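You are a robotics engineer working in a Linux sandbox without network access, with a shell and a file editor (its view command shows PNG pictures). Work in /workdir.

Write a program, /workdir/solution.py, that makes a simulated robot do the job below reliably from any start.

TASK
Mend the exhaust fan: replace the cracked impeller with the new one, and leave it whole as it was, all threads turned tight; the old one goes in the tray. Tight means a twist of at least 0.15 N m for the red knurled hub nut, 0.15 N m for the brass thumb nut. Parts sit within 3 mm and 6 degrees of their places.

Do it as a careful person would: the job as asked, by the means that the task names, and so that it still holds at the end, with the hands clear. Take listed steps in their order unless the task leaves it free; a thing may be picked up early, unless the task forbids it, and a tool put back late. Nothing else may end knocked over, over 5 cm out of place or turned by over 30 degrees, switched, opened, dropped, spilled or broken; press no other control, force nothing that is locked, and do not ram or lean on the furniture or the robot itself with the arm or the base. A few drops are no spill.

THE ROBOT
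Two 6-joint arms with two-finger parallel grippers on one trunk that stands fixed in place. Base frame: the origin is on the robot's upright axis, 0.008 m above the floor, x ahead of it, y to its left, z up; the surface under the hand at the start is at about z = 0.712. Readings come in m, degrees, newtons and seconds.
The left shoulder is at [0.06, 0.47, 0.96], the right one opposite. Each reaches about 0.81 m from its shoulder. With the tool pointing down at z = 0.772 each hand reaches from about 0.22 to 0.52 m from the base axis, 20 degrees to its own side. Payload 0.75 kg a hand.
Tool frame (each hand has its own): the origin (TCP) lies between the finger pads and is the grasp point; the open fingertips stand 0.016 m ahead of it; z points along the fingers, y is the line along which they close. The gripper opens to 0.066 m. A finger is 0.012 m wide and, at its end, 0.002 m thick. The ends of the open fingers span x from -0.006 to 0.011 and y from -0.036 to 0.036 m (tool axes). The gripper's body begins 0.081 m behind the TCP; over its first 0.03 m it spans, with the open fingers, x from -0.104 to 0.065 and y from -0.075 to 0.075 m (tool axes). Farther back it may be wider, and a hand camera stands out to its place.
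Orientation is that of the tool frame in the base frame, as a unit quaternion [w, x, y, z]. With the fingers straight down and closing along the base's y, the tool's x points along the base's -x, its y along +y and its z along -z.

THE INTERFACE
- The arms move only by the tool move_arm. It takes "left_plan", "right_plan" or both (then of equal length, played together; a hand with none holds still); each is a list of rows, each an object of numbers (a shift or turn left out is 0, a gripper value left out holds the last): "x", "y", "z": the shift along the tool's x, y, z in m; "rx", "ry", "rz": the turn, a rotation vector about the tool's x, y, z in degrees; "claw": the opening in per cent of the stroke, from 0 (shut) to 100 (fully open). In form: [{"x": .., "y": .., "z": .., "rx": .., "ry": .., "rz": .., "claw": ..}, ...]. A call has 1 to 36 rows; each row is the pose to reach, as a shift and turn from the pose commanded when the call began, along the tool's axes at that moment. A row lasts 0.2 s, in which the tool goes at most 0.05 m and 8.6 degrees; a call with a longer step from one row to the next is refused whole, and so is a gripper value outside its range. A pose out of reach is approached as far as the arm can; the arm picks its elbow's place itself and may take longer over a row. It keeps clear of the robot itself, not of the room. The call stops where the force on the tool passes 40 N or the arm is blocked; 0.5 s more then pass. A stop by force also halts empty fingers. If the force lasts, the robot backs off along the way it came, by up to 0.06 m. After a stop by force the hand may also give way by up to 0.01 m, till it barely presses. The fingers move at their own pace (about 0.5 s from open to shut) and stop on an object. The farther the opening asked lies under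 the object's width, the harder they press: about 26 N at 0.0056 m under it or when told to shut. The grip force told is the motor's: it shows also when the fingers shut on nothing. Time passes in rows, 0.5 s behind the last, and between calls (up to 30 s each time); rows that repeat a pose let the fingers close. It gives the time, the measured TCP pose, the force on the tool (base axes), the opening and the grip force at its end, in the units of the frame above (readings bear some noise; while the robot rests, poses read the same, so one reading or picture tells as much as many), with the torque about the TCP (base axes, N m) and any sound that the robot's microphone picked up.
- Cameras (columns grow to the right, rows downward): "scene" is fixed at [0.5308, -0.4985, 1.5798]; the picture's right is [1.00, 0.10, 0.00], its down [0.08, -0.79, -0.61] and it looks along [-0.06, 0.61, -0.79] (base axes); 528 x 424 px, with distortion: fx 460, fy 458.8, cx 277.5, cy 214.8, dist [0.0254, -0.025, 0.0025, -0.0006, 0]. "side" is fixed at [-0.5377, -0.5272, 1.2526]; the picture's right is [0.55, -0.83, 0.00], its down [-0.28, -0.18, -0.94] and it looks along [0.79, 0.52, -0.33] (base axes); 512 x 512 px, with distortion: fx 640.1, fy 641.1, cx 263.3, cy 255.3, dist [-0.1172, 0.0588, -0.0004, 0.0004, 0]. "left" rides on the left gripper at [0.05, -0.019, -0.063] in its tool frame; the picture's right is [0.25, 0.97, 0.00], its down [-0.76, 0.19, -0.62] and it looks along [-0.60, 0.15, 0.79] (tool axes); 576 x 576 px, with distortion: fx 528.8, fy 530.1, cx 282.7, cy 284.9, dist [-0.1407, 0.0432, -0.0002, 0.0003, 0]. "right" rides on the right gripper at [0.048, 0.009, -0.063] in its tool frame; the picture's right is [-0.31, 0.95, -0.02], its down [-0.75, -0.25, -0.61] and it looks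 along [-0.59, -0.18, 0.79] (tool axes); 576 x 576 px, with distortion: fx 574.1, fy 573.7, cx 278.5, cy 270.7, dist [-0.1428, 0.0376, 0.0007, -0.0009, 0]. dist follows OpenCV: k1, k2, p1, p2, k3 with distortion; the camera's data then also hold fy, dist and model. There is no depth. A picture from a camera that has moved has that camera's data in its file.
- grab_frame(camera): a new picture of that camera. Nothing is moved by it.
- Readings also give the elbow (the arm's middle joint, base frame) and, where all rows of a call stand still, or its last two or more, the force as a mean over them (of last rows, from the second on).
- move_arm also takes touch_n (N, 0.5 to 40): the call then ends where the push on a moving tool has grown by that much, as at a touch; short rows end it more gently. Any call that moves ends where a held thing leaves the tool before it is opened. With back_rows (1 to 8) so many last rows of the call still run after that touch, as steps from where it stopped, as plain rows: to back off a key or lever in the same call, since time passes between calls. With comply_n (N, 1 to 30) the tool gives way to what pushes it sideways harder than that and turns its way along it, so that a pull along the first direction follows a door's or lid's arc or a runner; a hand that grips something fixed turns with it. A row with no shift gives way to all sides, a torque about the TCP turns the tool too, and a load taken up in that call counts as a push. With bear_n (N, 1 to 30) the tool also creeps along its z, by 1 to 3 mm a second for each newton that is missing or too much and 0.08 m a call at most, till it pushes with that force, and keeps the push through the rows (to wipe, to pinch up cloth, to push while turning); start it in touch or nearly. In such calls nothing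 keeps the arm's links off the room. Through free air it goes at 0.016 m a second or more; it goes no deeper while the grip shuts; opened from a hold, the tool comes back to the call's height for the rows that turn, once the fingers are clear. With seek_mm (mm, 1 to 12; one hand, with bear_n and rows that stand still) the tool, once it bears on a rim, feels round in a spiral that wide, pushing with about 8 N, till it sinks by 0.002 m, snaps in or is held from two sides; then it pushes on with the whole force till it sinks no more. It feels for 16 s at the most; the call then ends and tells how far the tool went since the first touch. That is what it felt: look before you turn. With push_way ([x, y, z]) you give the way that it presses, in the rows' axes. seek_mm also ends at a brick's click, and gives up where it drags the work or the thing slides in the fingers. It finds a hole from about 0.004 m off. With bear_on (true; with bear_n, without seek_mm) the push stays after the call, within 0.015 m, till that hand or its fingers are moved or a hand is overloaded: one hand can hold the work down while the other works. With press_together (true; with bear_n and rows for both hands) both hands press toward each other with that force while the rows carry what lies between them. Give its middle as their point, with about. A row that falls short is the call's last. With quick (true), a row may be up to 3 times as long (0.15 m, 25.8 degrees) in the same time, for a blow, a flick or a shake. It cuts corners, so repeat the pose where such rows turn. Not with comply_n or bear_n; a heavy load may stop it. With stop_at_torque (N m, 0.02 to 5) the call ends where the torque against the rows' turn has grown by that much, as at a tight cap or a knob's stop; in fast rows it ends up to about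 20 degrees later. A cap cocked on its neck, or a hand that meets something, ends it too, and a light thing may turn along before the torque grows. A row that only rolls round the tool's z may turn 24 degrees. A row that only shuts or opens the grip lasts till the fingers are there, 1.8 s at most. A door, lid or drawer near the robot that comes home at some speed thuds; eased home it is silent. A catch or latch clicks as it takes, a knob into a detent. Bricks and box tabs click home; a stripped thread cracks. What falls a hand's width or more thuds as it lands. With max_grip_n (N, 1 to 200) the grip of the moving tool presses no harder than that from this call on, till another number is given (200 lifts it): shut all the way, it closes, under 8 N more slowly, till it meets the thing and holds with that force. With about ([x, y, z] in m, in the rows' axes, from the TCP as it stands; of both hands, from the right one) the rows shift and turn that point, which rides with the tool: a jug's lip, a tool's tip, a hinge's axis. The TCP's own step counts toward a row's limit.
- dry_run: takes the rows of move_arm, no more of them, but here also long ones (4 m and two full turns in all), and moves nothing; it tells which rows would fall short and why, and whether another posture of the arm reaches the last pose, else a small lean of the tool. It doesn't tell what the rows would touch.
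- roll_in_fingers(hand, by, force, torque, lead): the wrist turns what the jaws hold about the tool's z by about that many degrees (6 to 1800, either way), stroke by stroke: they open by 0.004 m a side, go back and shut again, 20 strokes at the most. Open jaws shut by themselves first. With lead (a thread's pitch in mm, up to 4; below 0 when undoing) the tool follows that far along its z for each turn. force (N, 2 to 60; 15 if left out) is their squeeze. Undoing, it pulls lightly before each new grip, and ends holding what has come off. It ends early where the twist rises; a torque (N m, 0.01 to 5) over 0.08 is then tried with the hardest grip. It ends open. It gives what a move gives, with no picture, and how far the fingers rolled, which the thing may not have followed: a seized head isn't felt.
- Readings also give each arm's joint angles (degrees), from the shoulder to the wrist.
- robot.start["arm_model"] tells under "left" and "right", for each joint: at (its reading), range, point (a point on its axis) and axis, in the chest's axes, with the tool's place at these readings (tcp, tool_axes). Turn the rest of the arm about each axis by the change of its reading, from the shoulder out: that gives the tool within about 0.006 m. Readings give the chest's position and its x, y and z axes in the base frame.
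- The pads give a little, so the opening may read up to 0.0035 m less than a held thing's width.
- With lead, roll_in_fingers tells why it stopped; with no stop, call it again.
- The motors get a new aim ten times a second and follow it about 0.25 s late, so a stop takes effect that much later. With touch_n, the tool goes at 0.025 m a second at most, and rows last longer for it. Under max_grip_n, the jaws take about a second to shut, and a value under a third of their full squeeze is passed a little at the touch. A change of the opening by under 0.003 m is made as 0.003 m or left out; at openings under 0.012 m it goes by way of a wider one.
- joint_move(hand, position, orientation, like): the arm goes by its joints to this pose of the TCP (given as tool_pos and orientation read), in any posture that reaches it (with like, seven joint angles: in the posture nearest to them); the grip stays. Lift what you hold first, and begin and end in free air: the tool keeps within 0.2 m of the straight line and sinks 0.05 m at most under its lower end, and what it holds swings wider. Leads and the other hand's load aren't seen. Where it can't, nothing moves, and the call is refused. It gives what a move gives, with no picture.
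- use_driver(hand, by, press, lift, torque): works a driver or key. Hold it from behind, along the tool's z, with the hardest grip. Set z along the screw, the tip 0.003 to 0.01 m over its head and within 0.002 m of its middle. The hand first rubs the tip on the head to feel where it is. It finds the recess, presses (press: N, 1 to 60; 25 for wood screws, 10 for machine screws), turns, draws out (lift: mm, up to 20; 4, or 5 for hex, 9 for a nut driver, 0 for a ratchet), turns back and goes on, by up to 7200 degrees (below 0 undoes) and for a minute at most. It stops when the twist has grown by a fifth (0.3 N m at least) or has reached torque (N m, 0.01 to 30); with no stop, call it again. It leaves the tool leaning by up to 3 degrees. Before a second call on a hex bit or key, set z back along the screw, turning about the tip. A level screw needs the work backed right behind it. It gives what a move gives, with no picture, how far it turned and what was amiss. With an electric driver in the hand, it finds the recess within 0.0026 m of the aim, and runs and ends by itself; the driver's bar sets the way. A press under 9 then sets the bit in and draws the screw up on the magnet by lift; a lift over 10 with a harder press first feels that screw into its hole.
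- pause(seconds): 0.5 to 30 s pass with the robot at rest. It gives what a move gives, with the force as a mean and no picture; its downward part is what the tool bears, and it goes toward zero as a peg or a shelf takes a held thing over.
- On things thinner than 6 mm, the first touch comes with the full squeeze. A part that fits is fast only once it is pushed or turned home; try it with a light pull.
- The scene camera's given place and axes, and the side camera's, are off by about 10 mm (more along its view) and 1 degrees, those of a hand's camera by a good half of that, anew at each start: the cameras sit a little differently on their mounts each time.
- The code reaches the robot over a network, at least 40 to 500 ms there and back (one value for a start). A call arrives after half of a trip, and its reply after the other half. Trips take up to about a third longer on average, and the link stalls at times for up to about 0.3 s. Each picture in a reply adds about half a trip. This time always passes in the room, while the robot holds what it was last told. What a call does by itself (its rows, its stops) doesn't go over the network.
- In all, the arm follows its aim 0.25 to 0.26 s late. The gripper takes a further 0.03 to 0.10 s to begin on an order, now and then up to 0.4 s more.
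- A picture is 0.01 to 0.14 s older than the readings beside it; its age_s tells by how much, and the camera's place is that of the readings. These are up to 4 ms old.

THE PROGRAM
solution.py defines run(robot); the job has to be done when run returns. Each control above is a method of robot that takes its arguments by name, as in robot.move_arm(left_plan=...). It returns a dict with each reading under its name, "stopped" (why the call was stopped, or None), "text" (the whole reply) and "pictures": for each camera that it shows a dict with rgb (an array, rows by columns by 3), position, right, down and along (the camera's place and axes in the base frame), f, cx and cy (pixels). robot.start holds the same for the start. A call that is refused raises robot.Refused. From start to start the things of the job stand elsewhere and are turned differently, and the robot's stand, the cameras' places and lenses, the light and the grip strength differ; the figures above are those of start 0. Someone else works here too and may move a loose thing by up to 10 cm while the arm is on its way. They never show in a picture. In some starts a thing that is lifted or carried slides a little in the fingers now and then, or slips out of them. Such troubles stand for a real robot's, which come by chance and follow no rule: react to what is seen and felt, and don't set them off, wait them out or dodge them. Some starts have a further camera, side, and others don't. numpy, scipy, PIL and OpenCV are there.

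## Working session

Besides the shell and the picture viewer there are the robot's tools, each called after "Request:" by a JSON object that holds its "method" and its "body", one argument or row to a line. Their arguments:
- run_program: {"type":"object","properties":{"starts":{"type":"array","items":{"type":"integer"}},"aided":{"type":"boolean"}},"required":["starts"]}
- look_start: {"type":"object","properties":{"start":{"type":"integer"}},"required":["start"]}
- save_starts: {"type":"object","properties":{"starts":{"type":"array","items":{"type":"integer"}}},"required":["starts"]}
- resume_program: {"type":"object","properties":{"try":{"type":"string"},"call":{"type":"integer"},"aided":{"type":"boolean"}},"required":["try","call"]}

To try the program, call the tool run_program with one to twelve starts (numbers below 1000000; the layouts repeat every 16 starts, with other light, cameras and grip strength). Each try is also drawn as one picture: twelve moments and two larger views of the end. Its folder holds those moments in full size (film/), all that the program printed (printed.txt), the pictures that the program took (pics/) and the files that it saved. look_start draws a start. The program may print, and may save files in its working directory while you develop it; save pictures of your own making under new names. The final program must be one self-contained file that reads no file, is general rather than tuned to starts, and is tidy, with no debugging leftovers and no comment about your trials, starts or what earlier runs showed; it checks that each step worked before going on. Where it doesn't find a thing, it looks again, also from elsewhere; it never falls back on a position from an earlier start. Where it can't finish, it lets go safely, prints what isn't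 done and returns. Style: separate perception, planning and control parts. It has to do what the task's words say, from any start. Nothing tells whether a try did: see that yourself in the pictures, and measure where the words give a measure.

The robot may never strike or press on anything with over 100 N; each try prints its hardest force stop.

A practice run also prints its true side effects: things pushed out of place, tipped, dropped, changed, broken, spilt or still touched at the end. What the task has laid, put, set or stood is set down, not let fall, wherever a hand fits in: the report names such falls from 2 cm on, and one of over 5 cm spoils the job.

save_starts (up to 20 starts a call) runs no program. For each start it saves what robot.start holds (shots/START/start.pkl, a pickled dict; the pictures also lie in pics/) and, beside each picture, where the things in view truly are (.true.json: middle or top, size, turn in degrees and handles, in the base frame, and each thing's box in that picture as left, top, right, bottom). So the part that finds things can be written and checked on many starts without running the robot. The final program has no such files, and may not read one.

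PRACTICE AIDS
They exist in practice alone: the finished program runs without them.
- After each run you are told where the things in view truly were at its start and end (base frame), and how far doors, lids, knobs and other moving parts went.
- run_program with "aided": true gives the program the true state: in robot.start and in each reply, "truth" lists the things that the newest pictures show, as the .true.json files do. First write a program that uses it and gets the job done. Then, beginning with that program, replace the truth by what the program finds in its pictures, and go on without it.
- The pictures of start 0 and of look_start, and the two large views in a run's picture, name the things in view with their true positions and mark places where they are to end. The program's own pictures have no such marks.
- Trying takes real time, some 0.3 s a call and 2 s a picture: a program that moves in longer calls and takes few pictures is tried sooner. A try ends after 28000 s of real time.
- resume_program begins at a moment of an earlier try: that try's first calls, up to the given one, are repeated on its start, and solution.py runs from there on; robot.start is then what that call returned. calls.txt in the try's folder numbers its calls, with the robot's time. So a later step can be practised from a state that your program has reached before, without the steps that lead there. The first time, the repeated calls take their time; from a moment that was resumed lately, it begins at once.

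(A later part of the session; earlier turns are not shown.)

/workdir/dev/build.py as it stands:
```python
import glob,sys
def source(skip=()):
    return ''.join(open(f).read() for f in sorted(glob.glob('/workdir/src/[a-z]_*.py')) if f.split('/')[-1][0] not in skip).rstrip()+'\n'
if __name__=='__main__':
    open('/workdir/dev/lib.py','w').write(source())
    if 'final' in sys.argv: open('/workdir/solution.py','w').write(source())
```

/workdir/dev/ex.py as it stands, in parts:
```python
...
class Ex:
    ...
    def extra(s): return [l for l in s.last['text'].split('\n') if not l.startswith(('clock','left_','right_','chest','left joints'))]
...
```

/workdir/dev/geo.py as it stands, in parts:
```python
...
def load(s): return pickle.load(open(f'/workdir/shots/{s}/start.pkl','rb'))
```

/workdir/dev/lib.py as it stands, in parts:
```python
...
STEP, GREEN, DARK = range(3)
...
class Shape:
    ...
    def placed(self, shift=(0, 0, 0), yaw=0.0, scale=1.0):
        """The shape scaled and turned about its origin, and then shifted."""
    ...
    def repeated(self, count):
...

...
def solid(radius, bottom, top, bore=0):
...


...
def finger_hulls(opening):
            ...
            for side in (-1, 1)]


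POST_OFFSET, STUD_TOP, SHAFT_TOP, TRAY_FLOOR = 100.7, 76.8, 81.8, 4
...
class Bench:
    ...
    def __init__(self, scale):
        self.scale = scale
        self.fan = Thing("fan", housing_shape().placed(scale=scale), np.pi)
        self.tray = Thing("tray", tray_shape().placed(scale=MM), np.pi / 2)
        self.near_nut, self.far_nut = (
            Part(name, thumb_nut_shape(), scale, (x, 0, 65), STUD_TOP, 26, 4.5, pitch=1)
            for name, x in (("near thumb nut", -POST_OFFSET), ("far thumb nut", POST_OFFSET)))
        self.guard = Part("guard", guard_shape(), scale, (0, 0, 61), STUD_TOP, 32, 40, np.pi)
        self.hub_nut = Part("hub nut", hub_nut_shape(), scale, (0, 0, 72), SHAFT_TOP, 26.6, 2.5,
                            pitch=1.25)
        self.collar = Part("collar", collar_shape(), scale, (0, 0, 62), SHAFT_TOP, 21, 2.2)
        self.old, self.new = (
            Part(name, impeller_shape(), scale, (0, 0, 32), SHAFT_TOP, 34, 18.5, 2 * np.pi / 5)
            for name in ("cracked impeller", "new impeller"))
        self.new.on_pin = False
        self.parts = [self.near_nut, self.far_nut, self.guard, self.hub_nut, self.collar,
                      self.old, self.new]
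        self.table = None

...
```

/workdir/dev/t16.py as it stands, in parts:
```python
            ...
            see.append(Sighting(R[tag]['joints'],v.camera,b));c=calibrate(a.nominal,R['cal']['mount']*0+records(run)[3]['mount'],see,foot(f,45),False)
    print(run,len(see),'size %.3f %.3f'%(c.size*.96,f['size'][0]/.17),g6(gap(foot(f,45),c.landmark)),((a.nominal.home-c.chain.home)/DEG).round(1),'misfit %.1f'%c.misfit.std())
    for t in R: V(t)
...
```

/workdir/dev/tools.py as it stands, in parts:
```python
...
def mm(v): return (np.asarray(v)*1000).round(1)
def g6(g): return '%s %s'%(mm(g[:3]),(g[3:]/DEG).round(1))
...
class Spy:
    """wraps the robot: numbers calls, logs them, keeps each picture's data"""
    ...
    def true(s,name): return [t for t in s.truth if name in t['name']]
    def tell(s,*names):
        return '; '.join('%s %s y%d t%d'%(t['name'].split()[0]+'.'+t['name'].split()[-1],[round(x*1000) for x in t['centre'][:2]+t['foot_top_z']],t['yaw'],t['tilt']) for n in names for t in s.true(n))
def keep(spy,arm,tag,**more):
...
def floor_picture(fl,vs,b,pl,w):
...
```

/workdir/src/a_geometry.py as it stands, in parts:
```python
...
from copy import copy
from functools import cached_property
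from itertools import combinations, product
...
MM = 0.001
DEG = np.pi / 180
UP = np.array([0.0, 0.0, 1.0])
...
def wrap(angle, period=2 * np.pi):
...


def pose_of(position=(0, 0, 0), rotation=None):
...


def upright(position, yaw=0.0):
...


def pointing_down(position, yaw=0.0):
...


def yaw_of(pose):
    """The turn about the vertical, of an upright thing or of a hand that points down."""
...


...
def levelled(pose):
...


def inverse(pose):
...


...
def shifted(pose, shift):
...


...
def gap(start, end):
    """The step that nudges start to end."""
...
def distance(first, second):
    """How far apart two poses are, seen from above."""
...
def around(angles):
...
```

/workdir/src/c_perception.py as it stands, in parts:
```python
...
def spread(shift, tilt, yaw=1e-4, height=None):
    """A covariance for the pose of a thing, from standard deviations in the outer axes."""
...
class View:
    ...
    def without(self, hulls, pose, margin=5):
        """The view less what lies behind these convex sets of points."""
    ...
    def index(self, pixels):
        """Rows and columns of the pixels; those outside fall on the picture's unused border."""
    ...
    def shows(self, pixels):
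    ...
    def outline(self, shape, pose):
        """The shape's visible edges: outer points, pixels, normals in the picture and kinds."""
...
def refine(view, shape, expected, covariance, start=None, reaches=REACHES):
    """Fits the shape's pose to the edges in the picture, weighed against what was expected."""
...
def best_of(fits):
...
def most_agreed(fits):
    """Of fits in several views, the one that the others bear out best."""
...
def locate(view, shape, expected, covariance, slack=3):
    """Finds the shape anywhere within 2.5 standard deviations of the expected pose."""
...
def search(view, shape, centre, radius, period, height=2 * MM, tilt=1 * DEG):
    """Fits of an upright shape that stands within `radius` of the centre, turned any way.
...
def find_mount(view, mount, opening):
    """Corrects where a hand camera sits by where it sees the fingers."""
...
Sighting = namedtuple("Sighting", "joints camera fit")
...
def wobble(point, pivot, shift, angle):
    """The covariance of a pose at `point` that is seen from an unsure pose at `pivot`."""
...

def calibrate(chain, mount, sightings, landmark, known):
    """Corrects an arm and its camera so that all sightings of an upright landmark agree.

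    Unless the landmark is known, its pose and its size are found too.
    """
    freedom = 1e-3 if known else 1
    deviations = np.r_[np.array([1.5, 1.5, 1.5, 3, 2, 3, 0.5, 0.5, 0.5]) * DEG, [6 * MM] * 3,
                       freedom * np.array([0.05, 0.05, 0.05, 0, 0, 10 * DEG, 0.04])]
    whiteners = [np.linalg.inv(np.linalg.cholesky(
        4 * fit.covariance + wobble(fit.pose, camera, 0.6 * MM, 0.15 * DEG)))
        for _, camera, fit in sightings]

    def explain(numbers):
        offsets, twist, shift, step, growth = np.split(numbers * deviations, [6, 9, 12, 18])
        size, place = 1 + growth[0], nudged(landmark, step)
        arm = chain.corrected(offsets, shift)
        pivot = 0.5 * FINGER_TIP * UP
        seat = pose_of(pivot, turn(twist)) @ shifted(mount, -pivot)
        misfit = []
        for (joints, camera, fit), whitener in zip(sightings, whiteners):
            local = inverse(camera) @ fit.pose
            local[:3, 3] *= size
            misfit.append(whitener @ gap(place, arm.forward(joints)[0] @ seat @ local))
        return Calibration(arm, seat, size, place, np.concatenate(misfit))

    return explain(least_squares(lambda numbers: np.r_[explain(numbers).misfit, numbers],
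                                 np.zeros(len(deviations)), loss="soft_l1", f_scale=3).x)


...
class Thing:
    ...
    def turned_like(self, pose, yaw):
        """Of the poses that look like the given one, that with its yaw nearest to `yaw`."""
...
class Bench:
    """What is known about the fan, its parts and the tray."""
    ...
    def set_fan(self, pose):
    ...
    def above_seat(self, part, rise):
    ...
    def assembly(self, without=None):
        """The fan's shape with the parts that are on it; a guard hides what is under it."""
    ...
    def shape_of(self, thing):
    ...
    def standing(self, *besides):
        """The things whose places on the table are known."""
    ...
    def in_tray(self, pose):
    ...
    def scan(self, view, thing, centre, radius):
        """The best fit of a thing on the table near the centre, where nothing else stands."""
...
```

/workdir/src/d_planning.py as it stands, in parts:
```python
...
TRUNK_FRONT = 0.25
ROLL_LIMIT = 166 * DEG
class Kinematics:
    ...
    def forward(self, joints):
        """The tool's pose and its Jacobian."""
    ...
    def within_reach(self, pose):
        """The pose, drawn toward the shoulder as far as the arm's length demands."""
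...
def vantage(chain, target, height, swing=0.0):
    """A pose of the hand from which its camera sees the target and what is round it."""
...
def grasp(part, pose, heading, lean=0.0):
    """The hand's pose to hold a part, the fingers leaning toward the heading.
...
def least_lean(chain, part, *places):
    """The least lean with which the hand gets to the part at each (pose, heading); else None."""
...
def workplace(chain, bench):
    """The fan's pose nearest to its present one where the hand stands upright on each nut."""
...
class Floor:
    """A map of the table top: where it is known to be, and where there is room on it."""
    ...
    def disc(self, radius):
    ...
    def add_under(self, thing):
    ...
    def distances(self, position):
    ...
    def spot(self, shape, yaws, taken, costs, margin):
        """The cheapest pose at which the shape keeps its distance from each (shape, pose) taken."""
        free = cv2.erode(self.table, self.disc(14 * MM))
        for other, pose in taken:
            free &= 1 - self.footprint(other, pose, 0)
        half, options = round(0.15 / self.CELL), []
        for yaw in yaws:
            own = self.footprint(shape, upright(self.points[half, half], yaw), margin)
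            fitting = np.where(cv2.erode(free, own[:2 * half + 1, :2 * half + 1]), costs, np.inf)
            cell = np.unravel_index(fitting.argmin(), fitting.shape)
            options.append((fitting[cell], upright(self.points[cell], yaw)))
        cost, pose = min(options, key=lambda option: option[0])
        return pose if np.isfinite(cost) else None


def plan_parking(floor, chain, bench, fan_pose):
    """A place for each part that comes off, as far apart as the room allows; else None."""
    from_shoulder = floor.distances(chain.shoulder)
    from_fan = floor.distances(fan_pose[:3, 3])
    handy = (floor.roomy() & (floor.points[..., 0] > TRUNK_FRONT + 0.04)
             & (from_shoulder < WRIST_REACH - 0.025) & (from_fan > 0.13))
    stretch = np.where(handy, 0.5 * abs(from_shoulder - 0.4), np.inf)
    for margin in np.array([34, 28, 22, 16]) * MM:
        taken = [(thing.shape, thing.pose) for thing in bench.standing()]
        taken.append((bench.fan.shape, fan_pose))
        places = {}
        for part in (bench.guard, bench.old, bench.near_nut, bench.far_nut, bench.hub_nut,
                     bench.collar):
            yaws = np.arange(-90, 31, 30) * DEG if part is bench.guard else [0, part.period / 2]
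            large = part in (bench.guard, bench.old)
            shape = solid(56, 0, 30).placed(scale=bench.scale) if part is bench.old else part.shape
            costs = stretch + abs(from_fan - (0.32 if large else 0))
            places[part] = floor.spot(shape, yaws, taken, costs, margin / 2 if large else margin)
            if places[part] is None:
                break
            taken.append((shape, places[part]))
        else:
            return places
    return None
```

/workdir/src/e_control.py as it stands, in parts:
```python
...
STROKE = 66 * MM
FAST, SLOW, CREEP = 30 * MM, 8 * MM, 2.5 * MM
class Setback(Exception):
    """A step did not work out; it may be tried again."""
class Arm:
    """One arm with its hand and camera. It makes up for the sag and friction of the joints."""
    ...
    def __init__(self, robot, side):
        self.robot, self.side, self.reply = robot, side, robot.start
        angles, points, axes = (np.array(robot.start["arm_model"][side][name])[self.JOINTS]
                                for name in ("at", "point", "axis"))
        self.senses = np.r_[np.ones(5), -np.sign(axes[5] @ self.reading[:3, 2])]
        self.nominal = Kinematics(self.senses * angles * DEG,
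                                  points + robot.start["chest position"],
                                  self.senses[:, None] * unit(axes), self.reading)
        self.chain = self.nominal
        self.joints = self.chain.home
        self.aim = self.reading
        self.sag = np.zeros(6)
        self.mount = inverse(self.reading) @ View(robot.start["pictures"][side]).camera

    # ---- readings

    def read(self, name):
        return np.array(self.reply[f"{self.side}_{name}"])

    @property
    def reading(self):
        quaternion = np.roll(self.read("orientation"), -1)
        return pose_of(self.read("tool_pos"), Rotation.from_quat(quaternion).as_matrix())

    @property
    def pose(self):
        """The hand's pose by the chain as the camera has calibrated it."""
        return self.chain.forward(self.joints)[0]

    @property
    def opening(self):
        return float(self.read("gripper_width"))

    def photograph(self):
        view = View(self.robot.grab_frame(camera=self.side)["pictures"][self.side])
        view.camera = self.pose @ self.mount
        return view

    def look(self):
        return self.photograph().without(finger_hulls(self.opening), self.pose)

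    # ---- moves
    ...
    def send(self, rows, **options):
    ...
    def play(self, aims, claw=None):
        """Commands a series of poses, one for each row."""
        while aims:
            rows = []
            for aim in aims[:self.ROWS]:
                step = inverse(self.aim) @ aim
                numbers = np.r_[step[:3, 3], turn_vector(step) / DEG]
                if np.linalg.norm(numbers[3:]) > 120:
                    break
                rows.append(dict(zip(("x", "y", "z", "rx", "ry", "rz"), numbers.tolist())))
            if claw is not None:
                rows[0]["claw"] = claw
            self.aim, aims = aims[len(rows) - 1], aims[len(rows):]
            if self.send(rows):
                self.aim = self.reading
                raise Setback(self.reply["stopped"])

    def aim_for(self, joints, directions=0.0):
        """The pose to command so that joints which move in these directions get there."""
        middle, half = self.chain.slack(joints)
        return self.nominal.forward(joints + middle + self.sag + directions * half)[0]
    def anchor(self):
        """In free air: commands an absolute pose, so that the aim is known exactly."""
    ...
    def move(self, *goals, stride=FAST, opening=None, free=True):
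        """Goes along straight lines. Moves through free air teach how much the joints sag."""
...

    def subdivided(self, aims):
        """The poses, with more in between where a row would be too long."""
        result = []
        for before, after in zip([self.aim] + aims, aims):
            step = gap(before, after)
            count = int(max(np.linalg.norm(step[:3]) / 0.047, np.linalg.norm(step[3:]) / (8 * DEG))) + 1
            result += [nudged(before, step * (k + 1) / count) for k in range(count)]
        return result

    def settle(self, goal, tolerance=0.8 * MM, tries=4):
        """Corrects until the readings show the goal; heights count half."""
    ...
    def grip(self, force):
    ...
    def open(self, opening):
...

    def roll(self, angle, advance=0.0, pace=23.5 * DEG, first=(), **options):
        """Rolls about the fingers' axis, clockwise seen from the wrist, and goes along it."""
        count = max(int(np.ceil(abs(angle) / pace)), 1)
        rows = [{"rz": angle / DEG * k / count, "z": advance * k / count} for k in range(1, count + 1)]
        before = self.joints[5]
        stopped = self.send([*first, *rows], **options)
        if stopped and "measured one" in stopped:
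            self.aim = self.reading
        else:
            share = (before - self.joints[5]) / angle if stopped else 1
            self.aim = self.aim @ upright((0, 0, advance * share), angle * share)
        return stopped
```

View /workdir/v/a.png

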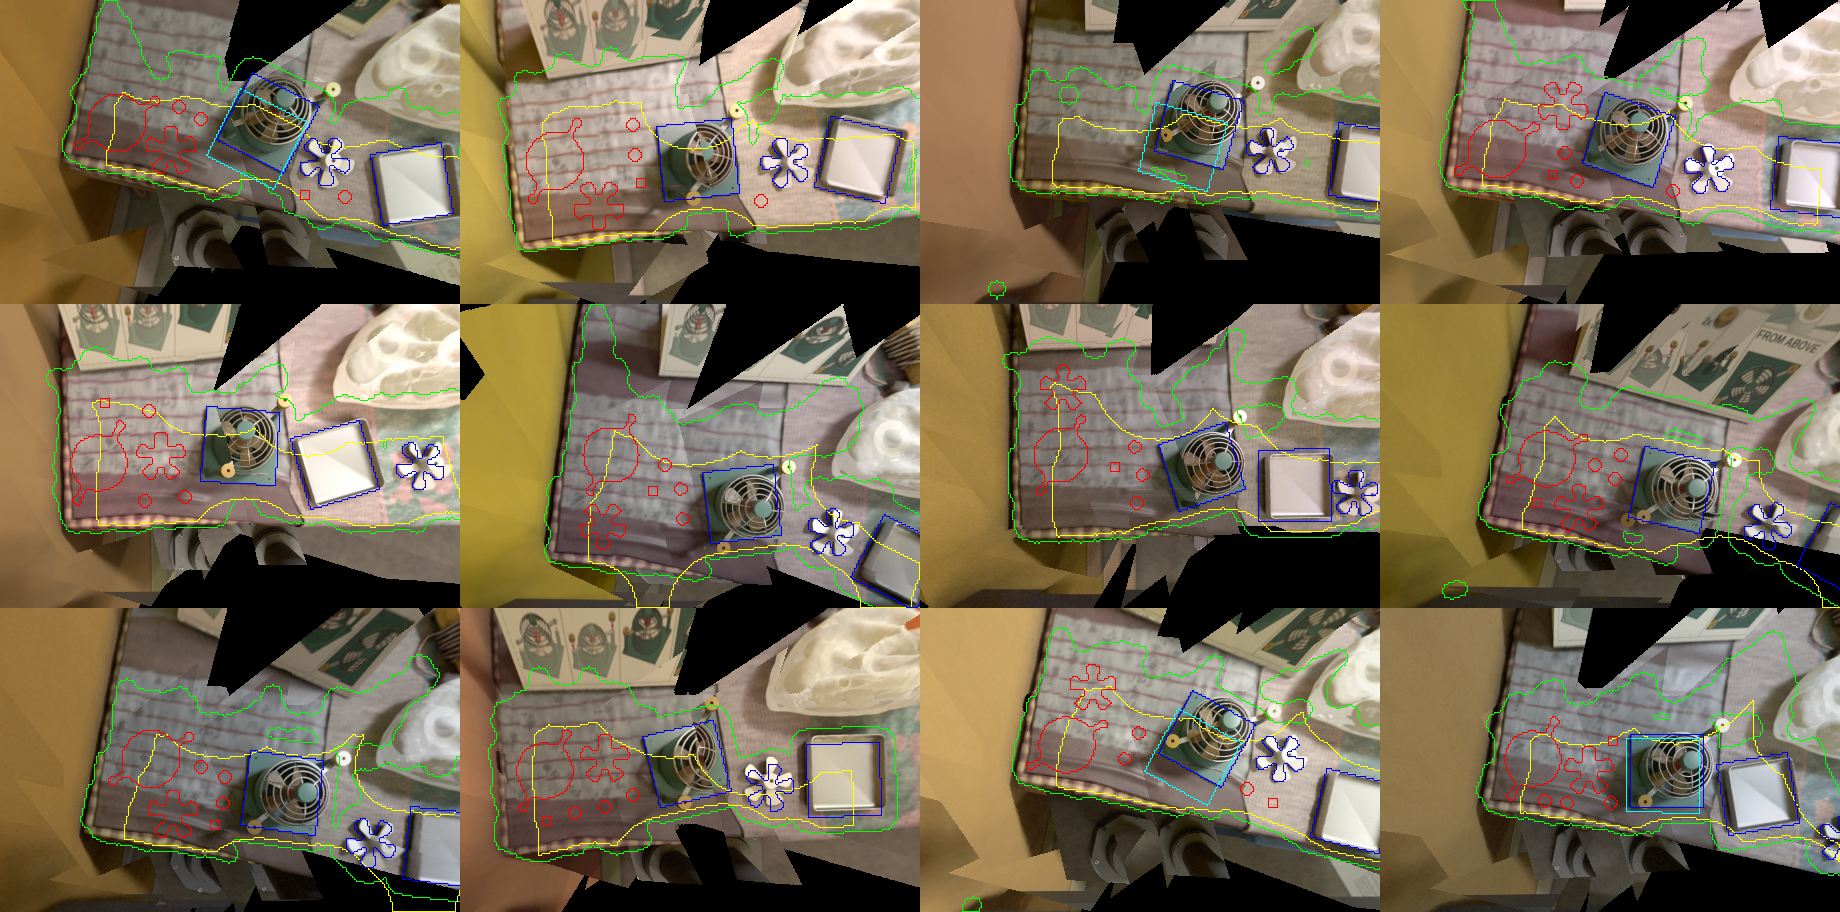

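```bash
cd /workdir && python - <<'E'
p='src/d_planning.py';s=open(p).read()
s=s.replace("free = cv2.erode(self.table, self.disc(14 * MM))","free = cv2.erode(self.table, self.disc(22 * MM))")
s=s.replace('''        taken.append((bench.fan.shape, fan_pose))
''','''        taken += [(bench.fan.shape, fan_pose), (solid(0.11, 0, 0), bench.new.pose)]
''').replace('''if part is bench.guard else [0, part.period / 2]
''','''if part is bench.guard else [0]
''').replace('''            shape = solid(56, 0, 30).placed(scale=bench.scale) if part is bench.old else part.shape
''','''            shape = part.shape.repeated(6) if part is bench.old else part.shape
''')
open(p,'w').write(s)
p='src/e_control.py';s=open(p).read()
s=s.replace('''    def photograph(''','''    @property
    def twist(self):
        """The torque against a clockwise roll, the joint's own friction included."""
        return -self.read("wrist_torque") @ self.reading[:3, 2]

    def photograph(''')
s=s.replace('''    def look(self):
        return self.photograph().without(finger_hulls(self.opening), self.pose)
''','''    def placed(self, view, joints, opening):
        """A view as taken at these joint angles, without the fingers."""
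        pose = self.chain.forward(joints)[0]
        view.camera = pose @ self.mount
        return view.without(finger_hulls(opening), pose)

    def look(self):
        return self.placed(self.photograph(), self.joints, self.opening)
''')
s=s.replace('''                raise Setback(self.reply["stopped"])
''','''                raise Setback(self.reply["stopped"])
            if "out of reach" in self.reply["text"]:
                self.anchor()
                raise Setback("the hand does not get there")
''')
s=s.replace('''        self.sag = np.zeros(6)
''','''        self.sag = np.zeros(6)
        self.load, self.hold = None, None
''')
s=s.replace('''    def subdivided(''','''    def travel(self, goal, level, opening=None):
        """Goes up, across at no less than the given height, and down."""
        stops = [self.chain.within_reach(shifted(pose, max(level - pose[2, 3], 0) * UP))
                 for pose in (self.pose, goal)]
        self.move(*stops, self.chain.within_reach(goal), opening=opening)

    def subdivided(''')
i=s.index('    def roll(')
s=s[:i]+'''    def roll(self, angle, advance=0.0, opening=None, **options):
        """Sets the fingers, then rolls clockwise about their axis and goes along it."""
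        count = max(int(np.ceil(abs(angle) / (23.5 * DEG))), 1)
        rows = [] if opening is None else [{"claw": 100 * opening / STROKE}]
        rows += [{"rz": share * angle / DEG, "z": share * advance}
                 for share in np.arange(1, count + 1) / count]
        self.aim = self.aim @ upright(advance * UP, angle)
        if self.send(rows, **options):
            self.aim = self.reading
            raise Setback(self.reply["stopped"])

    def roll_to(self, angle, **options):
        """Rolls to an angle that is counted clockwise from the middle of the joint's range."""
        self.roll(angle + self.joints[5], **options)


'''
open(p,'w').write(s)
E
cat > src/f_job.py <<'E'
# ======================================================================================
# The job
# ======================================================================================

TABLE_GUESS = 0.712
SCALE_GUESS = 0.96 * MM
TRIES = 5
LIGHT_GRIP, CARRYING_GRIP, FULL_GRIP = 11, 20, 200
TIGHT = 0.15

# Places (x, y, heading in degrees) from which the left hand sees all that the arms reach.
SURVEY = [(0.42, 0.47, -20), (0.28, 0.45, 0), (0.30, 0.33, 40), (0.42, 0.22, 95),
          (0.52, 0.30, 80), (0.42, 0.32, 15), (0.40, 0.47, -90), (0.42, 0.27, -90),
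          (0.32, 0.08, -90), (0.27, 0.15, -45), (0.27, 0.2, 5)]


class Lost(Setback):
    """A thing is not where it was last seen."""

    def __init__(self, thing):
        super().__init__(f"the {thing.name} is not where it was")
        self.thing = thing


class Job:
    def __init__(self, robot):
        self.left, self.right = Arm(robot, "left"), Arm(robot, "right")
        self.arm = self.left
        self.bench = self.floor = self.home = self.workplace = None

    def steps(self):
        yield "find the things", self.survey
        bench = self.bench
        fasteners = [bench.near_nut, bench.far_nut, bench.guard, bench.hub_nut, bench.collar]
        yield "get the right hand's bearings", self.prepare_right_arm
        yield "bring the fan within reach", partial(self.slide_fan, self.workplace, 6 * MM)
        for part in fasteners + [bench.old]:
            yield f"take off the {part.name}", partial(self.remove, part)
        yield "fetch the new impeller", self.fetch_new
        yield "fit the new impeller", partial(self.fit, bench.new)
        yield "lay the cracked impeller in the tray", self.discard_old
        for part in reversed(fasteners):
            yield f"fit the {part.name}", partial(self.fit, part)
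        yield "slide the fan back", partial(self.slide_fan, self.home, 20 * MM)
        yield "take the hands away", self.rest

    def attempt(self, step):
        """Does a step; after a setback it sorts things out and starts the step again."""
        setback = None
        for _ in range(TRIES):
            try:
                if setback:
                    self.recover(setback)
                step()
                return True
            except Setback as trouble:
                print(f"Setback: {trouble}.")
                setback = trouble
        return False

    def recover(self, setback):
        arm, lost = self.arm, getattr(setback, "thing", None)
        if arm.load and not self.holding():
            lost, arm.load = arm.load, None
            lost.pose = arm.pose @ arm.hold
        if not arm.load:
            arm.open(max(arm.opening, 44 * MM))
        if self.bench:
            arm.travel(shifted(arm.pose, max(self.level - arm.pose[2, 3], 0) * UP), self.level)
        arm.anchor()
        if lost:
            self.find(lost)

    # ---- getting about

    @property
    def level(self):
        """The height at which a hand and its load pass over the things of the job."""
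        return self.bench.table + 0.16

    def rest(self):
        shoulder = self.arm.chain.shoulder
        goal = pointing_down(shoulder * (1, 0.9, 1) + (0.28, 0, 0.07))
        self.arm.travel(goal, goal[2, 3], STROKE)

    def use(self, arm):
        """Lets an arm work while the other one keeps out of the way."""
        if arm is not self.arm:
            self.rest()
            self.arm = arm

    # ---- finding things

    def survey(self):
        """Finds the fan, calibrates the left arm on it, finds the rest and plans the parking."""
        for arm in (self.right, self.left):
            self.arm = arm
            arm.anchor()
            self.rest()
        poses = [pointing_down((x, y, arm.pose[2, 3]), yaw * DEG) for x, y, yaw in SURVEY]
        self.find_fingers(poses)
        shots = [self.shot_from(pose) for pose in poses]
        bench = self.find_fan(shots)
        views = [arm.placed(*shot) for shot in shots]
        for thing in (bench.new, bench.tray):
            fits = [bench.scan(view, thing, np.array([0.4, 0]), 0.45) for view in views]
            fit = most_agreed([fit for fit in fits if fit.share > 0.7 and fit.count > 60])
            if fit is None:
                raise Setback(f"the {thing.name} is not in sight")
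            thing.pose = fit.pose
        self.floor = Floor(views, bench.table)
        for thing in bench.standing():
            self.floor.add_under(thing)
        self.home, self.workplace = bench.fan.pose, workplace(arm.chain, bench)
        places = plan_parking(self.floor, arm.chain, bench, self.workplace)
        if places is None:
            raise Setback("there is no room to lay the parts")
        for part, place in places.items():
            part.parking = place
        self.bench = bench

    def shot_from(self, pose):
        self.arm.move(self.arm.chain.within_reach(pose), opening=STROKE)
        return self.arm.photograph(), self.arm.joints, self.arm.opening

    def find_fingers(self, poses):
        """Finds how the camera sits on the hand, against a ground that sets off the fingers."""
        arm, fits = self.arm, []
        for pose in poses:
            arm.move(arm.chain.within_reach(pose), opening=40 * MM)
            fits.append(find_mount(arm.photograph(), arm.mount, arm.opening))
            if fits[-1].share > 0.92:
                break
        if best_of(fits).share < 0.5:
            raise Setback("the camera does not show the fingers")
        arm.mount = best_of(fits).pose

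    def find_fan(self, shots):
        """Finds the fan and its size, and with these the errors of the arm's readings."""
        arm, mount, draft = self.arm, self.arm.mount, Bench(SCALE_GUESS)
        shape, sightings, fan = draft.assembly(), [], None
        for shot in sorted(shots, key=lambda shot: shot[0].camera[1, 2]):
            fit = best_of(search(arm.placed(*shot), shape, np.array([0.4, 0.1, TABLE_GUESS]), 0.4,
                                 np.pi, 20 * MM, 4 * DEG))
            if fit.share > 0.68 and fit.count > 250:
                fan = levelled(draft.fan.turned_like(fit.pose, arm.chain.bearing(fit.pose[:3, 3])))
                break
        if fan is None:
            raise Setback("the fan is not in sight")
        above, bearing = fan[:3, 3] + 0.23 * UP, arm.chain.bearing(fan[:3, 3])
        rolled = [self.shot_from(pointing_down(above, bearing + yaw * DEG))
                  for yaw in (-125, 0, 125)]
        for shot in [shot] + rolled + [other for other in shots if other is not shot]:
            view = arm.placed(*shot)
            sighting = sight(view, shot[1], shape, fan, len(sightings) < 4)
            if sighting:
                sightings.append(sighting)
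                arm.chain, arm.mount, size, fan, _ = calibrate(arm.nominal, mount, sightings, fan,
                                                               known=False)
        if len(sightings) < 4:
            raise Setback("the fan is not seen well enough")
        bench = Bench(SCALE_GUESS * size)
        bench.set_fan(fan)
        bench.table = fan[2, 3]
        return bench

    def prepare_right_arm(self):
        self.use(self.right)
        arm, fan, sightings = self.arm, self.bench.fan.pose, []
        poses = [vantage(arm.chain, fan[:3, 3], height, swing * DEG)
                 for height, swing in ((0.3, -25), (0.3, 20), (0.22, 0))]
        self.find_fingers(poses)
        mount = arm.mount
        for pose in poses:
            shot = self.shot_from(pose)
            sighting = sight(arm.placed(*shot), arm.joints, self.bench.assembly(), fan, True)
            if sighting:
                sightings.append(sighting)
                arm.chain, arm.mount, *_ = calibrate(arm.nominal, mount, sightings, fan, known=True)
        self.use(self.left)
        if not sightings:
            raise Lost(self.bench.fan)

    def note(self, thing, pose):
        if thing is self.bench.fan:
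            self.bench.set_fan(pose)
        else:
            thing.pose = pose

    def see(self, thing, doubt, view=None, yaw_doubt=None):
        """Corrects the pose of a thing that should be within about `doubt` of where it was."""
        view = view or self.arm.look()
        yaw_doubt = yaw_doubt or (doubt / 0.1 if thing.period else 1e-4)
        covariance = spread(doubt, 0.5 * DEG, yaw_doubt, min(doubt, 2.5 * MM))
        fit = locate(view, self.bench.shape_of(thing), levelled(thing.pose), covariance, 4)
        if fit.share < 0.55 or fit.count < 20:
            raise Lost(self.bench.fan if thing.on_pin else thing)
        self.note(thing, fit.pose)

    def look_past_load(self):
        """A picture of the scene; it also shows how the load sits in the fingers."""
        arm, view = self.arm, self.arm.look()
        part = arm.load
        if part is None:
            return view
        for doubt, angle in ((1.5 * MM, 2 * DEG), (5 * MM, 10 * DEG)):
            covariance = spread(doubt, angle, angle if part.period else 1e-4)
            fit = locate(view, part.shape, arm.pose @ arm.hold, covariance, 4)
            if fit.share > 0.55 and self.holding():
                arm.hold = inverse(arm.pose) @ fit.pose
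                return view.without(part.shape.hulls, fit.pose)
        raise Setback(f"the {part.name} is not seen in the fingers")

    def find(self, thing):
        """Looks for a thing from ever more places round where it was last seen."""
        arm, last = self.arm, np.r_[thing.pose[:2, 3], self.bench.table]
        aims = [(last, 0), (last, 70 * DEG), (last, -70 * DEG)]
        aims += [(last + 0.1 * around(np.array(k * np.pi / 2)), 0) for k in range(4)]
        for target, swing in aims:
            pose = vantage(arm.chain, target, 0.22, swing)
            pose[1, 3] = np.clip(pose[1, 3], -0.5, 0.5)
            arm.travel(pose, self.level, None if arm.load else STROKE)
            fit = self.bench.scan(self.look_past_load(), thing, last, 0.22)
            if fit.share > 0.72 and fit.count > 0.3 * thing.shape.count:
                self.note(thing, thing.turned_like(fit.pose, yaw_of(thing.pose)))
                return
        raise Lost(thing)

    # ---- taking and setting down

    def holding(self):
        return abs(self.arm.opening - self.arm.load.width + 1.5 * MM) < 5 * MM

    def heading_for(self, part):
        """From where to hold a part so that the camera sees its pin when it is fitted."""
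        bearing = self.arm.chain.bearing(part.pose[:3, 3])
        if not part.period:
            return bearing
        x, y = self.arm.mount[:2, 3]
        aside = 0 if part is self.bench.guard else np.arctan2(y, x)
        return bearing + wrap(yaw_of(part.pose) + aside - bearing, part.period)

    def approach(self, part, heading, lean=0.0):
        """Brings the open fingers round a part, looking at it on the way."""
        arm = self.arm
        goal = shifted(grasp(part, part.pose, heading, lean), 65 * MM * UP)
        arm.travel(goal, self.level, part.width + 14 * MM)
        self.see(self.bench.fan if part.on_pin else part, 5 * MM)
        for height, doubt in ((28 * MM, 2.5 * MM), (0, 1.5 * MM)):
            goal = shifted(grasp(part, part.pose, heading, lean), height * UP)
            arm.move(goal, stride=SLOW)
            self.see(part, doubt)

    def take(self, part, heading, lean=0.0):
        arm = self.arm
        arm.settle(grasp(part, part.pose, heading, lean))
        arm.grip(CARRYING_GRIP)
        arm.load, arm.hold = part, inverse(arm.pose) @ part.pose
        arm.hold[1, 3] = 0
        if not self.holding():
            arm.load = None
            raise Setback(f"the fingers missed the {part.name}")

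    def pick_up(self, part, heading, lean=0.0):
        self.approach(part, heading, lean)
        self.take(part, heading, lean)
        self.arm.move(shifted(self.arm.pose, 25 * MM * UP), stride=SLOW)

    def hand_for(self, pose):
        """Where the hand has to be for its load to have this pose."""
        return pose @ inverse(self.arm.hold)

    def handy(self, pose):
        """The pose for the load, turned so that the hand points away from its shoulder."""
        angle = self.arm.chain.bearing(pose[:3, 3]) - yaw_of(self.hand_for(pose))
        return pose @ upright((0, 0, 0), angle)

    def let_go(self):
        arm = self.arm
        arm.load.pose = arm.pose @ arm.hold
        arm.open(arm.load.width + 14 * MM)
        arm.load = None

    def lower(self, pose):
        """Lowers the load toward the pose until it is borne."""
        arm = self.arm
        for depth in np.array([4, 8, 12]) * MM:
            goal = shifted(self.hand_for(pose), -depth * UP)
            arm.move(goal, stride=CREEP, free=False)
            if arm.pose[2, 3] - goal[2, 3] > 2.5 * MM:
                return

    def set_down(self, pose):
        arm, part = self.arm, self.arm.load
        arm.travel(shifted(self.hand_for(pose), 35 * MM * UP), self.level)
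        self.look_past_load()
        self.lower(pose)
        self.let_go()
        arm.move(shifted(arm.pose, 35 * MM * UP), stride=SLOW)
        self.see(part, 3 * MM)

    def slide_fan(self, goal, tolerance):
        """Slides the whole fan over the table by the guard's knob."""
        self.use(self.left)
        arm, fan, guard = self.arm, self.bench.fan, self.bench.guard
        for _ in range(3):
            if distance(fan.pose, goal) < tolerance and abs(gap(fan.pose, goal)[5]) < 12 * DEG:
                return
            heading = self.heading_for(guard)
            self.approach(guard, heading)
            arm.settle(grasp(guard, guard.pose, heading))
            arm.grip(FULL_GRIP)
            start = upright(np.r_[fan.pose[:2, 3], goal[2, 3]], yaw_of(fan.pose))
            arm.move(goal @ inverse(start) @ arm.pose, stride=CREEP, free=False)
            self.bench.set_fan(shifted(fan.pose, (arm.pose - guard.pose)[:3, 3] * (1, 1, 0)))
            arm.open(guard.width + 20 * MM)
            arm.move(shifted(arm.pose, 65 * MM * UP), stride=SLOW)
            self.see(fan, 5 * MM, yaw_doubt=6 * DEG)
        raise Setback("the fan does not slide where it should")

    # ---- nuts

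    def spin(self, nut, sense):
        """Turns a nut (+1 on, -1 off) stroke by stroke until it moves along its pin no more."""
        arm, rises = self.arm, []
        self.approach(nut, self.heading_for(nut))
        seat = self.bench.above_seat(nut, 0)[2, 3]
        for _ in range(14):
            arm.roll_to(-sense * ROLL_LIMIT, opening=nut.width + 12 * MM)
            self.see(nut, 1.5 * MM)
            nut.rise = nut.pose[2, 3] - seat
            rises.append(nut.rise)
            stalled = len(rises) > 2 and sense * (rises[-3] - nut.rise) < 0.9 * nut.pitch
            if stalled and sense * (3 * MM - nut.rise) > 0:
                return
            arm.settle(grasp(nut, nut.pose, yaw_of(arm.pose)), 1.2 * MM)
            stuck = sense < 0 and nut.rise - rises[0] < 0.5 * nut.pitch
            arm.roll_to(sense * ROLL_LIMIT, advance=sense * nut.pitch, opening=0,
                        max_grip_n=FULL_GRIP if stuck else LIGHT_GRIP)
        raise Setback(f"the {nut.name} does not run on its thread")

    def tighten(self, nut):
        """Turns a seated nut on in small steps until the wrist feels that it is tight."""
        arm, twists = self.arm, [0]
        arm.roll_to(-60 * DEG)
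        self.see(nut, 1.5 * MM)
        arm.settle(grasp(nut, nut.pose, yaw_of(arm.pose)))
        arm.roll(4 * DEG)
        friction = arm.twist
        arm.grip(FULL_GRIP)
        while min(twists[-2:]) < 1.7 * TIGHT and len(twists) < 25:
            arm.roll(3 * DEG)
            twists.append(arm.twist - friction)
        arm.open(nut.width + 14 * MM)
        if np.median(twists[-3:]) < 1.25 * TIGHT:
            raise Setback(f"the {nut.name} is not tight")

    # ---- taking apart and putting together

    def remove(self, part):
        self.use(self.left)
        if part.on_pin and not self.arm.load:
            self.pull_off(part)
        if self.arm.load:
            guard = part is self.bench.guard
            self.set_down(part.parking if guard else self.handy(part.parking))

    def pull_off(self, part):
        """Undoes a part and draws it off its pin, making sure that the fan stays down."""
        arm, bench = self.arm, self.bench
        if part.pitch:
            self.spin(part, -1)
            arm.roll_to(0)
            self.see(part, 1.5 * MM)
        else:
            self.approach(part, self.heading_for(part))
        self.take(part, yaw_of(arm.pose))
        start = arm.pose
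        part.on_pin = False
        arm.move(shifted(start, (part.travel - part.rise + 8 * MM) * UP), stride=CREEP, free=False)
        if part is bench.guard:
            arm.move(shifted(start, 45 * MM * UP), stride=SLOW)

    def fit(self, part):
        """Puts a part on its pin and makes sure that it sits home."""
        self.use(self.left)
        arm = self.arm
        if not part.on_pin:
            if not arm.load:
                heading = self.heading_for(part)
                lean = least_lean(arm.chain, part, (part.pose, heading))
                if lean is None:
                    raise Setback(f"the {part.name} is out of reach")
                self.pick_up(part, heading, lean)
            self.thread_on(part)
        if part.pitch:
            self.spin(part, +1)
            self.tighten(part)
        arm.move(shifted(arm.pose, 40 * MM * UP), stride=SLOW)
        self.inspect(part)

    def over_pin(self, part, rise):
        """The load's pose at a height above its seat."""
        pose = self.bench.above_seat(part, rise)
        return part.turned_like(pose, yaw_of(self.handy(pose)))

    def thread_on(self, part):
        """Lines up the held part with its pin, lowers it and lets it go."""
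        arm, bench = self.arm, self.bench
        arm.travel(self.hand_for(self.over_pin(part, part.travel + 40 * MM)), self.level)
        self.see(bench.fan, 4 * MM, self.look_past_load())
        for attempt in range(12):
            arm.move(self.hand_for(self.over_pin(part, part.travel + 8 * MM)), stride=SLOW)
            self.see(bench.fan, 1 * MM, self.look_past_load())
            aside = 0.6 * MM * np.sqrt(attempt) * around(np.array(2.4 * attempt))
            above, within = (shifted(self.hand_for(self.over_pin(part, part.travel + rise)), aside)
                             for rise in (3.5 * MM, -7 * MM))
            arm.move(above, stride=CREEP)
            arm.settle(above, 0.7 * MM)
            arm.move(within, stride=SLOW, free=False)
            self.look_past_load()
            part.rise = (inverse(bench.above_seat(part, 0)) @ arm.pose @ arm.hold)[2, 3]
            if part.rise < part.travel - 2.2 * MM:
                break
        else:
            raise Setback(f"the {part.name} does not go on its pin")
        if not part.pitch:
            self.lower(self.over_pin(part, 0))
            part.rise = 0.0
        self.let_go()
        part.on_pin = True

    def inspect(self, part):
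        bench, view = self.bench, self.arm.look()
        self.see(part, 2.5 * MM, view)
        pose = part.pose
        self.see(bench.fan, 2.5 * MM, view.without(part.shape.hulls, pose))
        offset = inverse(bench.above_seat(part, 0)) @ pose
        if abs(offset[2, 3]) > 2.5 * MM:
            raise Setback(f"the {part.name} does not sit home")
        part.rise = 0.0

    # ---- the impellers' ways

    def lean_for(self, arm, part, *poses):
        lean = least_lean(arm.chain, part, *[(pose, arm.chain.bearing(pose[:3, 3]))
                                             for pose in poses])
        return np.inf if lean is None else lean

    def carry_over(self, part, pose):
        """Moves a part to a pose on the table with the arm that reaches both places best."""
        if not self.arm.load:
            leans = {arm: self.lean_for(arm, part, part.pose, pose)
                     for arm in (self.left, self.right)}
            arm = min(leans, key=leans.get)
            if np.isinf(leans[arm]):
                raise Setback(f"the {part.name} is out of reach")
            self.use(arm)
            self.pick_up(part, arm.chain.bearing(part.pose[:3, 3]), leans[arm])
        if self.bench.in_tray(pose):
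            self.find(self.bench.tray)
            pose = shifted(self.bench.tray.pose, TRAY_FLOOR * MM * UP)
        self.set_down(self.handy(pose))

    def meeting_place(self, part):
        """Where one hand can leave a part for the other."""
        bench, floor = self.bench, self.floor
        shoulders = [arm.chain.shoulder for arm in (self.left, self.right)]
        costs = np.maximum(*[floor.distances(shoulder) for shoulder in shoulders])
        costs[floor.points[..., 0] < TRUNK_FRONT] = np.inf
        taken = [(thing.shape, thing.pose) for thing in bench.standing(part)]
        places = [bench.tray.pose, floor.spot(part.shape.repeated(6), [0], taken, costs, 9 * MM)]
        return min((place for place in places if place is not None),
                   key=lambda place: max(distance(place, pose_of(at)) for at in shoulders))

    def fetch_new(self):
        new = self.bench.new
        if self.arm.load or self.lean_for(self.left, new, new.pose) > 20 * DEG:
            self.carry_over(new, self.meeting_place(new))

    def discard_old(self):
        old, tray = self.bench.old, self.bench.tray
        for _ in range(3):
            if self.bench.in_tray(old.pose) and not self.arm.load:
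                return
            direct = min(self.lean_for(arm, old, old.pose, tray.pose)
                         for arm in (self.left, self.right))
            meeting = self.meeting_place(old)
            relayed = self.lean_for(self.right, old, meeting, tray.pose)
            self.carry_over(old, tray.pose if direct <= max(relayed, 22 * DEG) else meeting)
        raise Setback("the cracked impeller is not in the tray")


def run(robot):
    job = Job(robot)
    steps = job.steps()
    for name, step in steps:
        if not job.attempt(step):
            print("Not done:", name)
            return
    print("The fan is mended.")
E
python - <<'E'
p='/workdir/src/a_geometry.py';s=open(p).read()
s=s.replace('import cached_property','import cached_property, partial');open(p,'w').write(s)
p='/workdir/src/c_perception.py';s=open(p).read()
s=s.replace('''def calibrate(''','''def sight(view, joints, shape, pose, rough):
    """A sighting of a landmark whose pose is known well or roughly, if the view shows it."""
    if view.shows(view.outline(shape, pose)[1]).sum() < 150:
        return None
    doubt = (8 * MM, 2.5 * DEG) if rough else (5 * MM, 1 * DEG)
    fit = locate(view, shape, pose, wobble(pose, view.camera, *doubt), 5)
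    fit = refine(view, shape, fit.pose, spread(20 * MM, 5 * DEG, 5 * DEG))
    return Sighting(joints, view.camera, fit) if fit.share > 0.65 and fit.count > 120 else None


def calibrate(''');open(p,'w').write(s)
E
python dev/build.py; python -c "import sys;sys.path.insert(0,'dev');import lib"
```

```text
(no output)
```

```bash
cd /workdir && python - <<'E'
p='/workdir/src/f_job.py';s=open(p).read()
s=s.replace('''partial(self.remove, part)
''','''partial(self.remove, part)
            if part is bench.guard:
                yield "see how the impeller sits", self.note_blades
''')
s=s.replace('''        start = arm.pose
        part.on_pin = False
        arm.move(shifted(start, (part.travel - part.rise + 8 * MM) * UP), stride=CREEP, free=False)
        if part is bench.guard:
            arm.move(shifted(start, 45 * MM * UP), stride=SLOW)
''','''        start, seat = arm.pose, bench.above_seat(part, 0)
        part.on_pin = False
        for lift in (8 * MM, part.travel - part.rise + 8 * MM):
            arm.move(shifted(start, lift * UP), stride=CREEP, free=False)
            self.see(bench.fan, 2.5 * MM, self.look_past_load())
            if (bench.above_seat(part, 0) - seat)[2, 3] > 3.5 * MM:
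                arm.move(shifted(start, -2 * MM * UP), stride=CREEP, free=False)
                self.let_go()
                part.on_pin = True
                raise Setback(f"the {part.name} is not free")
        arm.move(shifted(arm.pose, 20 * MM * UP), stride=SLOW)

    def note_blades(self):
        """Notes how the old impeller is turned; the new one will be fitted alike."""
        bench, old = self.bench, self.bench.old
        self.arm.travel(vantage(self.arm.chain, old.pose[:3, 3], 0.12), self.level, STROKE)
        view = self.arm.look()
        self.see(bench.fan, 4 * MM, view)
        self.see(old, 1 * MM, view, yaw_doubt=old.period / 5)
        old.seat = bench.new.seat = upright(old.seat[:3, 3],
                                            yaw_of(old.pose) - yaw_of(bench.fan.pose))
''')
open(p,'w').write(s)
E
python dev/build.py
cat > dev/hook.py <<'E'
import sys,traceback
from tools import *
import lib
KEY={'near thumb nut':'thumb','far thumb nut':'thumb','guard':'guard','hub nut':'hub','collar':'collar','cracked impeller':'cracked','new impeller':'new imp','fan':'green','tray':'tray'}
def install(spy,J):
    def P(*a): print(spy.n,*a)
    def wrap_(cls,name,before=None,after=None):
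        f=getattr(cls,name)
        def g(*a,**k):
            c=before(*a,**k) if before else None;r=f(*a,**k)
            if after: after(c,r,*a,**k)
            return r
        setattr(cls,name,g)
    def state(j):
        b=j.bench
        return b and dict(scale=b.scale,table=b.table,things={t.name:(t.pose,t.on_pin,getattr(t,'rise',0),getattr(t,'seat',0)) for t in b.parts+[b.fan,b.tray]},load=j.arm.load and j.arm.load.name,hold=j.arm.hold)
    wrap_(Arm,'photograph',None,lambda c,r,a:keep(spy,a,'',state=state(J[0])))
    last=[None]
    wrap_(lib,'locate',None,lambda c,r,v,sh,e,*a,**k:last.__setitem__(0,(r,e)))
    def fitinfo():
        r,e=last[0];return '%s %.2f/%d'%(g6(gap(e,r.pose)),r.share,r.count)
    def logged(name,f):
        old=getattr(Job,name)
        def g(j,*a,**k):
            try: return old(j,*a,**k)
            finally:
                try:
                    t=f(j,*a,**k)
                    if t: P(t)
                except Exception as e: P('log error',repr(e))
        setattr(Job,name,g)
    def tell(t):
        if t.pose is None or not spy.true(KEY[t.name]): return ''
        x=min(spy.true(KEY[t.name]),key=lambda x:np.linalg.norm(x['centre']-t.pose[:3,3]));return 'T%s y%d t%d'%([round(v*1000) for v in x['centre'][:2]+x['foot_top_z'][:1]],x['yaw'],x['tilt'])
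    logged('see',lambda j,t,d,*a,**k:'   see %s %s %s'%(t.name,fitinfo(),tell(t))+(' rise %.2f'%((t.pose-j.bench.above_seat(t,0))[2,3]*1000) if t.on_pin else ''))
    logged('look_past_load',lambda j:j.arm.load and '   held %s w%.1f F%s %s'%(fitinfo(),j.arm.opening*1000,j.arm.read('force'),tell(j.arm.load)))
    logged('find_fingers',lambda j,p:'mount %s %s'%(mm(j.arm.mount[:3,3]),fitinfo()))
    wrap_(lib,'calibrate',None,lambda c,r,ch,m,s,*a,**k:P('cal',len(s),'%.2f/%d'%s[-1].fit[2:],'size %.3f'%(r.size*.96),mm(r.landmark[:3,3]),((ch.home-r.chain.home)/DEG).round(1),'misfit %.1f'%r.misfit.std(),[round(t['size'][0]/.17,3) for t in spy.true('green')]))
    wrap_(Bench,'scan',None,lambda c,r,b,v,t,*a:r.share>.65 and P('   scan',t.name,mm(r.pose[:3,3]),'%.2f/%d'%r[2:]))
    wrap_(Arm,'settle',lambda *a,**k:spy.n,lambda c,r,a,g,*x,**k:spy.n>c and P('   settle',spy.n-c,g6(gap(g,a.pose))))
    wrap_(Arm,'move',None,lambda c,r,a,*g,**k:(k.get('free')==False or np.linalg.norm(gap(g[-1],a.pose)[:3])>.006) and P('   moved',g6(gap(g[-1],a.pose)),'F',a.read('force')))
    wrap_(Arm,'roll',None,lambda c,r,a,an,*g,**k:abs(an)<5*DEG and print('%.2f'%a.twist,end=' '))
    for n in('approach','take','spin','tighten','thread_on','set_down','inspect','find','carry_over','pick_up','let_go','lower'):
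        wrap_(Job,n,(lambda n:lambda j,*a,**k:P(n,j.arm.side[0],*[getattr(x,'name',None) or (round(x/DEG) if np.ndim(x)==0 and n!='spin' else mm(x[:3,3]) if np.ndim(x)==2 else x) for x in a]))(n))
    vs=[]
    wrap_(Floor,'__init__',lambda f,views,h:vs.__setitem__(slice(None),views))
    wrap_(lib,'plan_parking',None,lambda c,r,f,ch,b,w:cv2.imwrite('floor.png',floor_picture(f,vs[::-1],b,r,w)))
def go(robot,until=None,extra=None):
    sys.stdout=open('out.txt','w',buffering=1)
    try:
        first=0;spy=Spy(robot)
        if robot.start.get('clock',1)>0:
            f=sorted(glob.glob('/workdir/runs/*/state_*_%.1f.pkl'%robot.start['clock']))[-1];print('resumed',f)
            job,first,spy.n=pickle.load(open(f,'rb'));job.left.robot=job.right.robot=spy
        else: job=Job(spy)
        install(spy,[job])
        if extra and extra(job,spy): return
        for k,(name,step) in enumerate(job.steps()):
            if k<first: continue
            if k>first:
                c=spy.pause(seconds=.5)['clock'];pickle.dump((job,k,spy.n),open('state_%d_%.1f.pkl'%(spy.n,c),'wb'))
            print('=== STEP',spy.n,name,'(%.0fs)'%(time.time()-spy.t0))
            if until and until in name: return
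            if not job.attempt(step): print('FAILED',name);return
        print('FINISHED')
    except Exception: traceback.print_exc(file=sys.stdout)
E
cat > solution.py <<'E'
import sys; sys.path.insert(0,'/workdir/dev')
from hook import go
def run(robot): go(robot)
E
```

```text
(no output)
```

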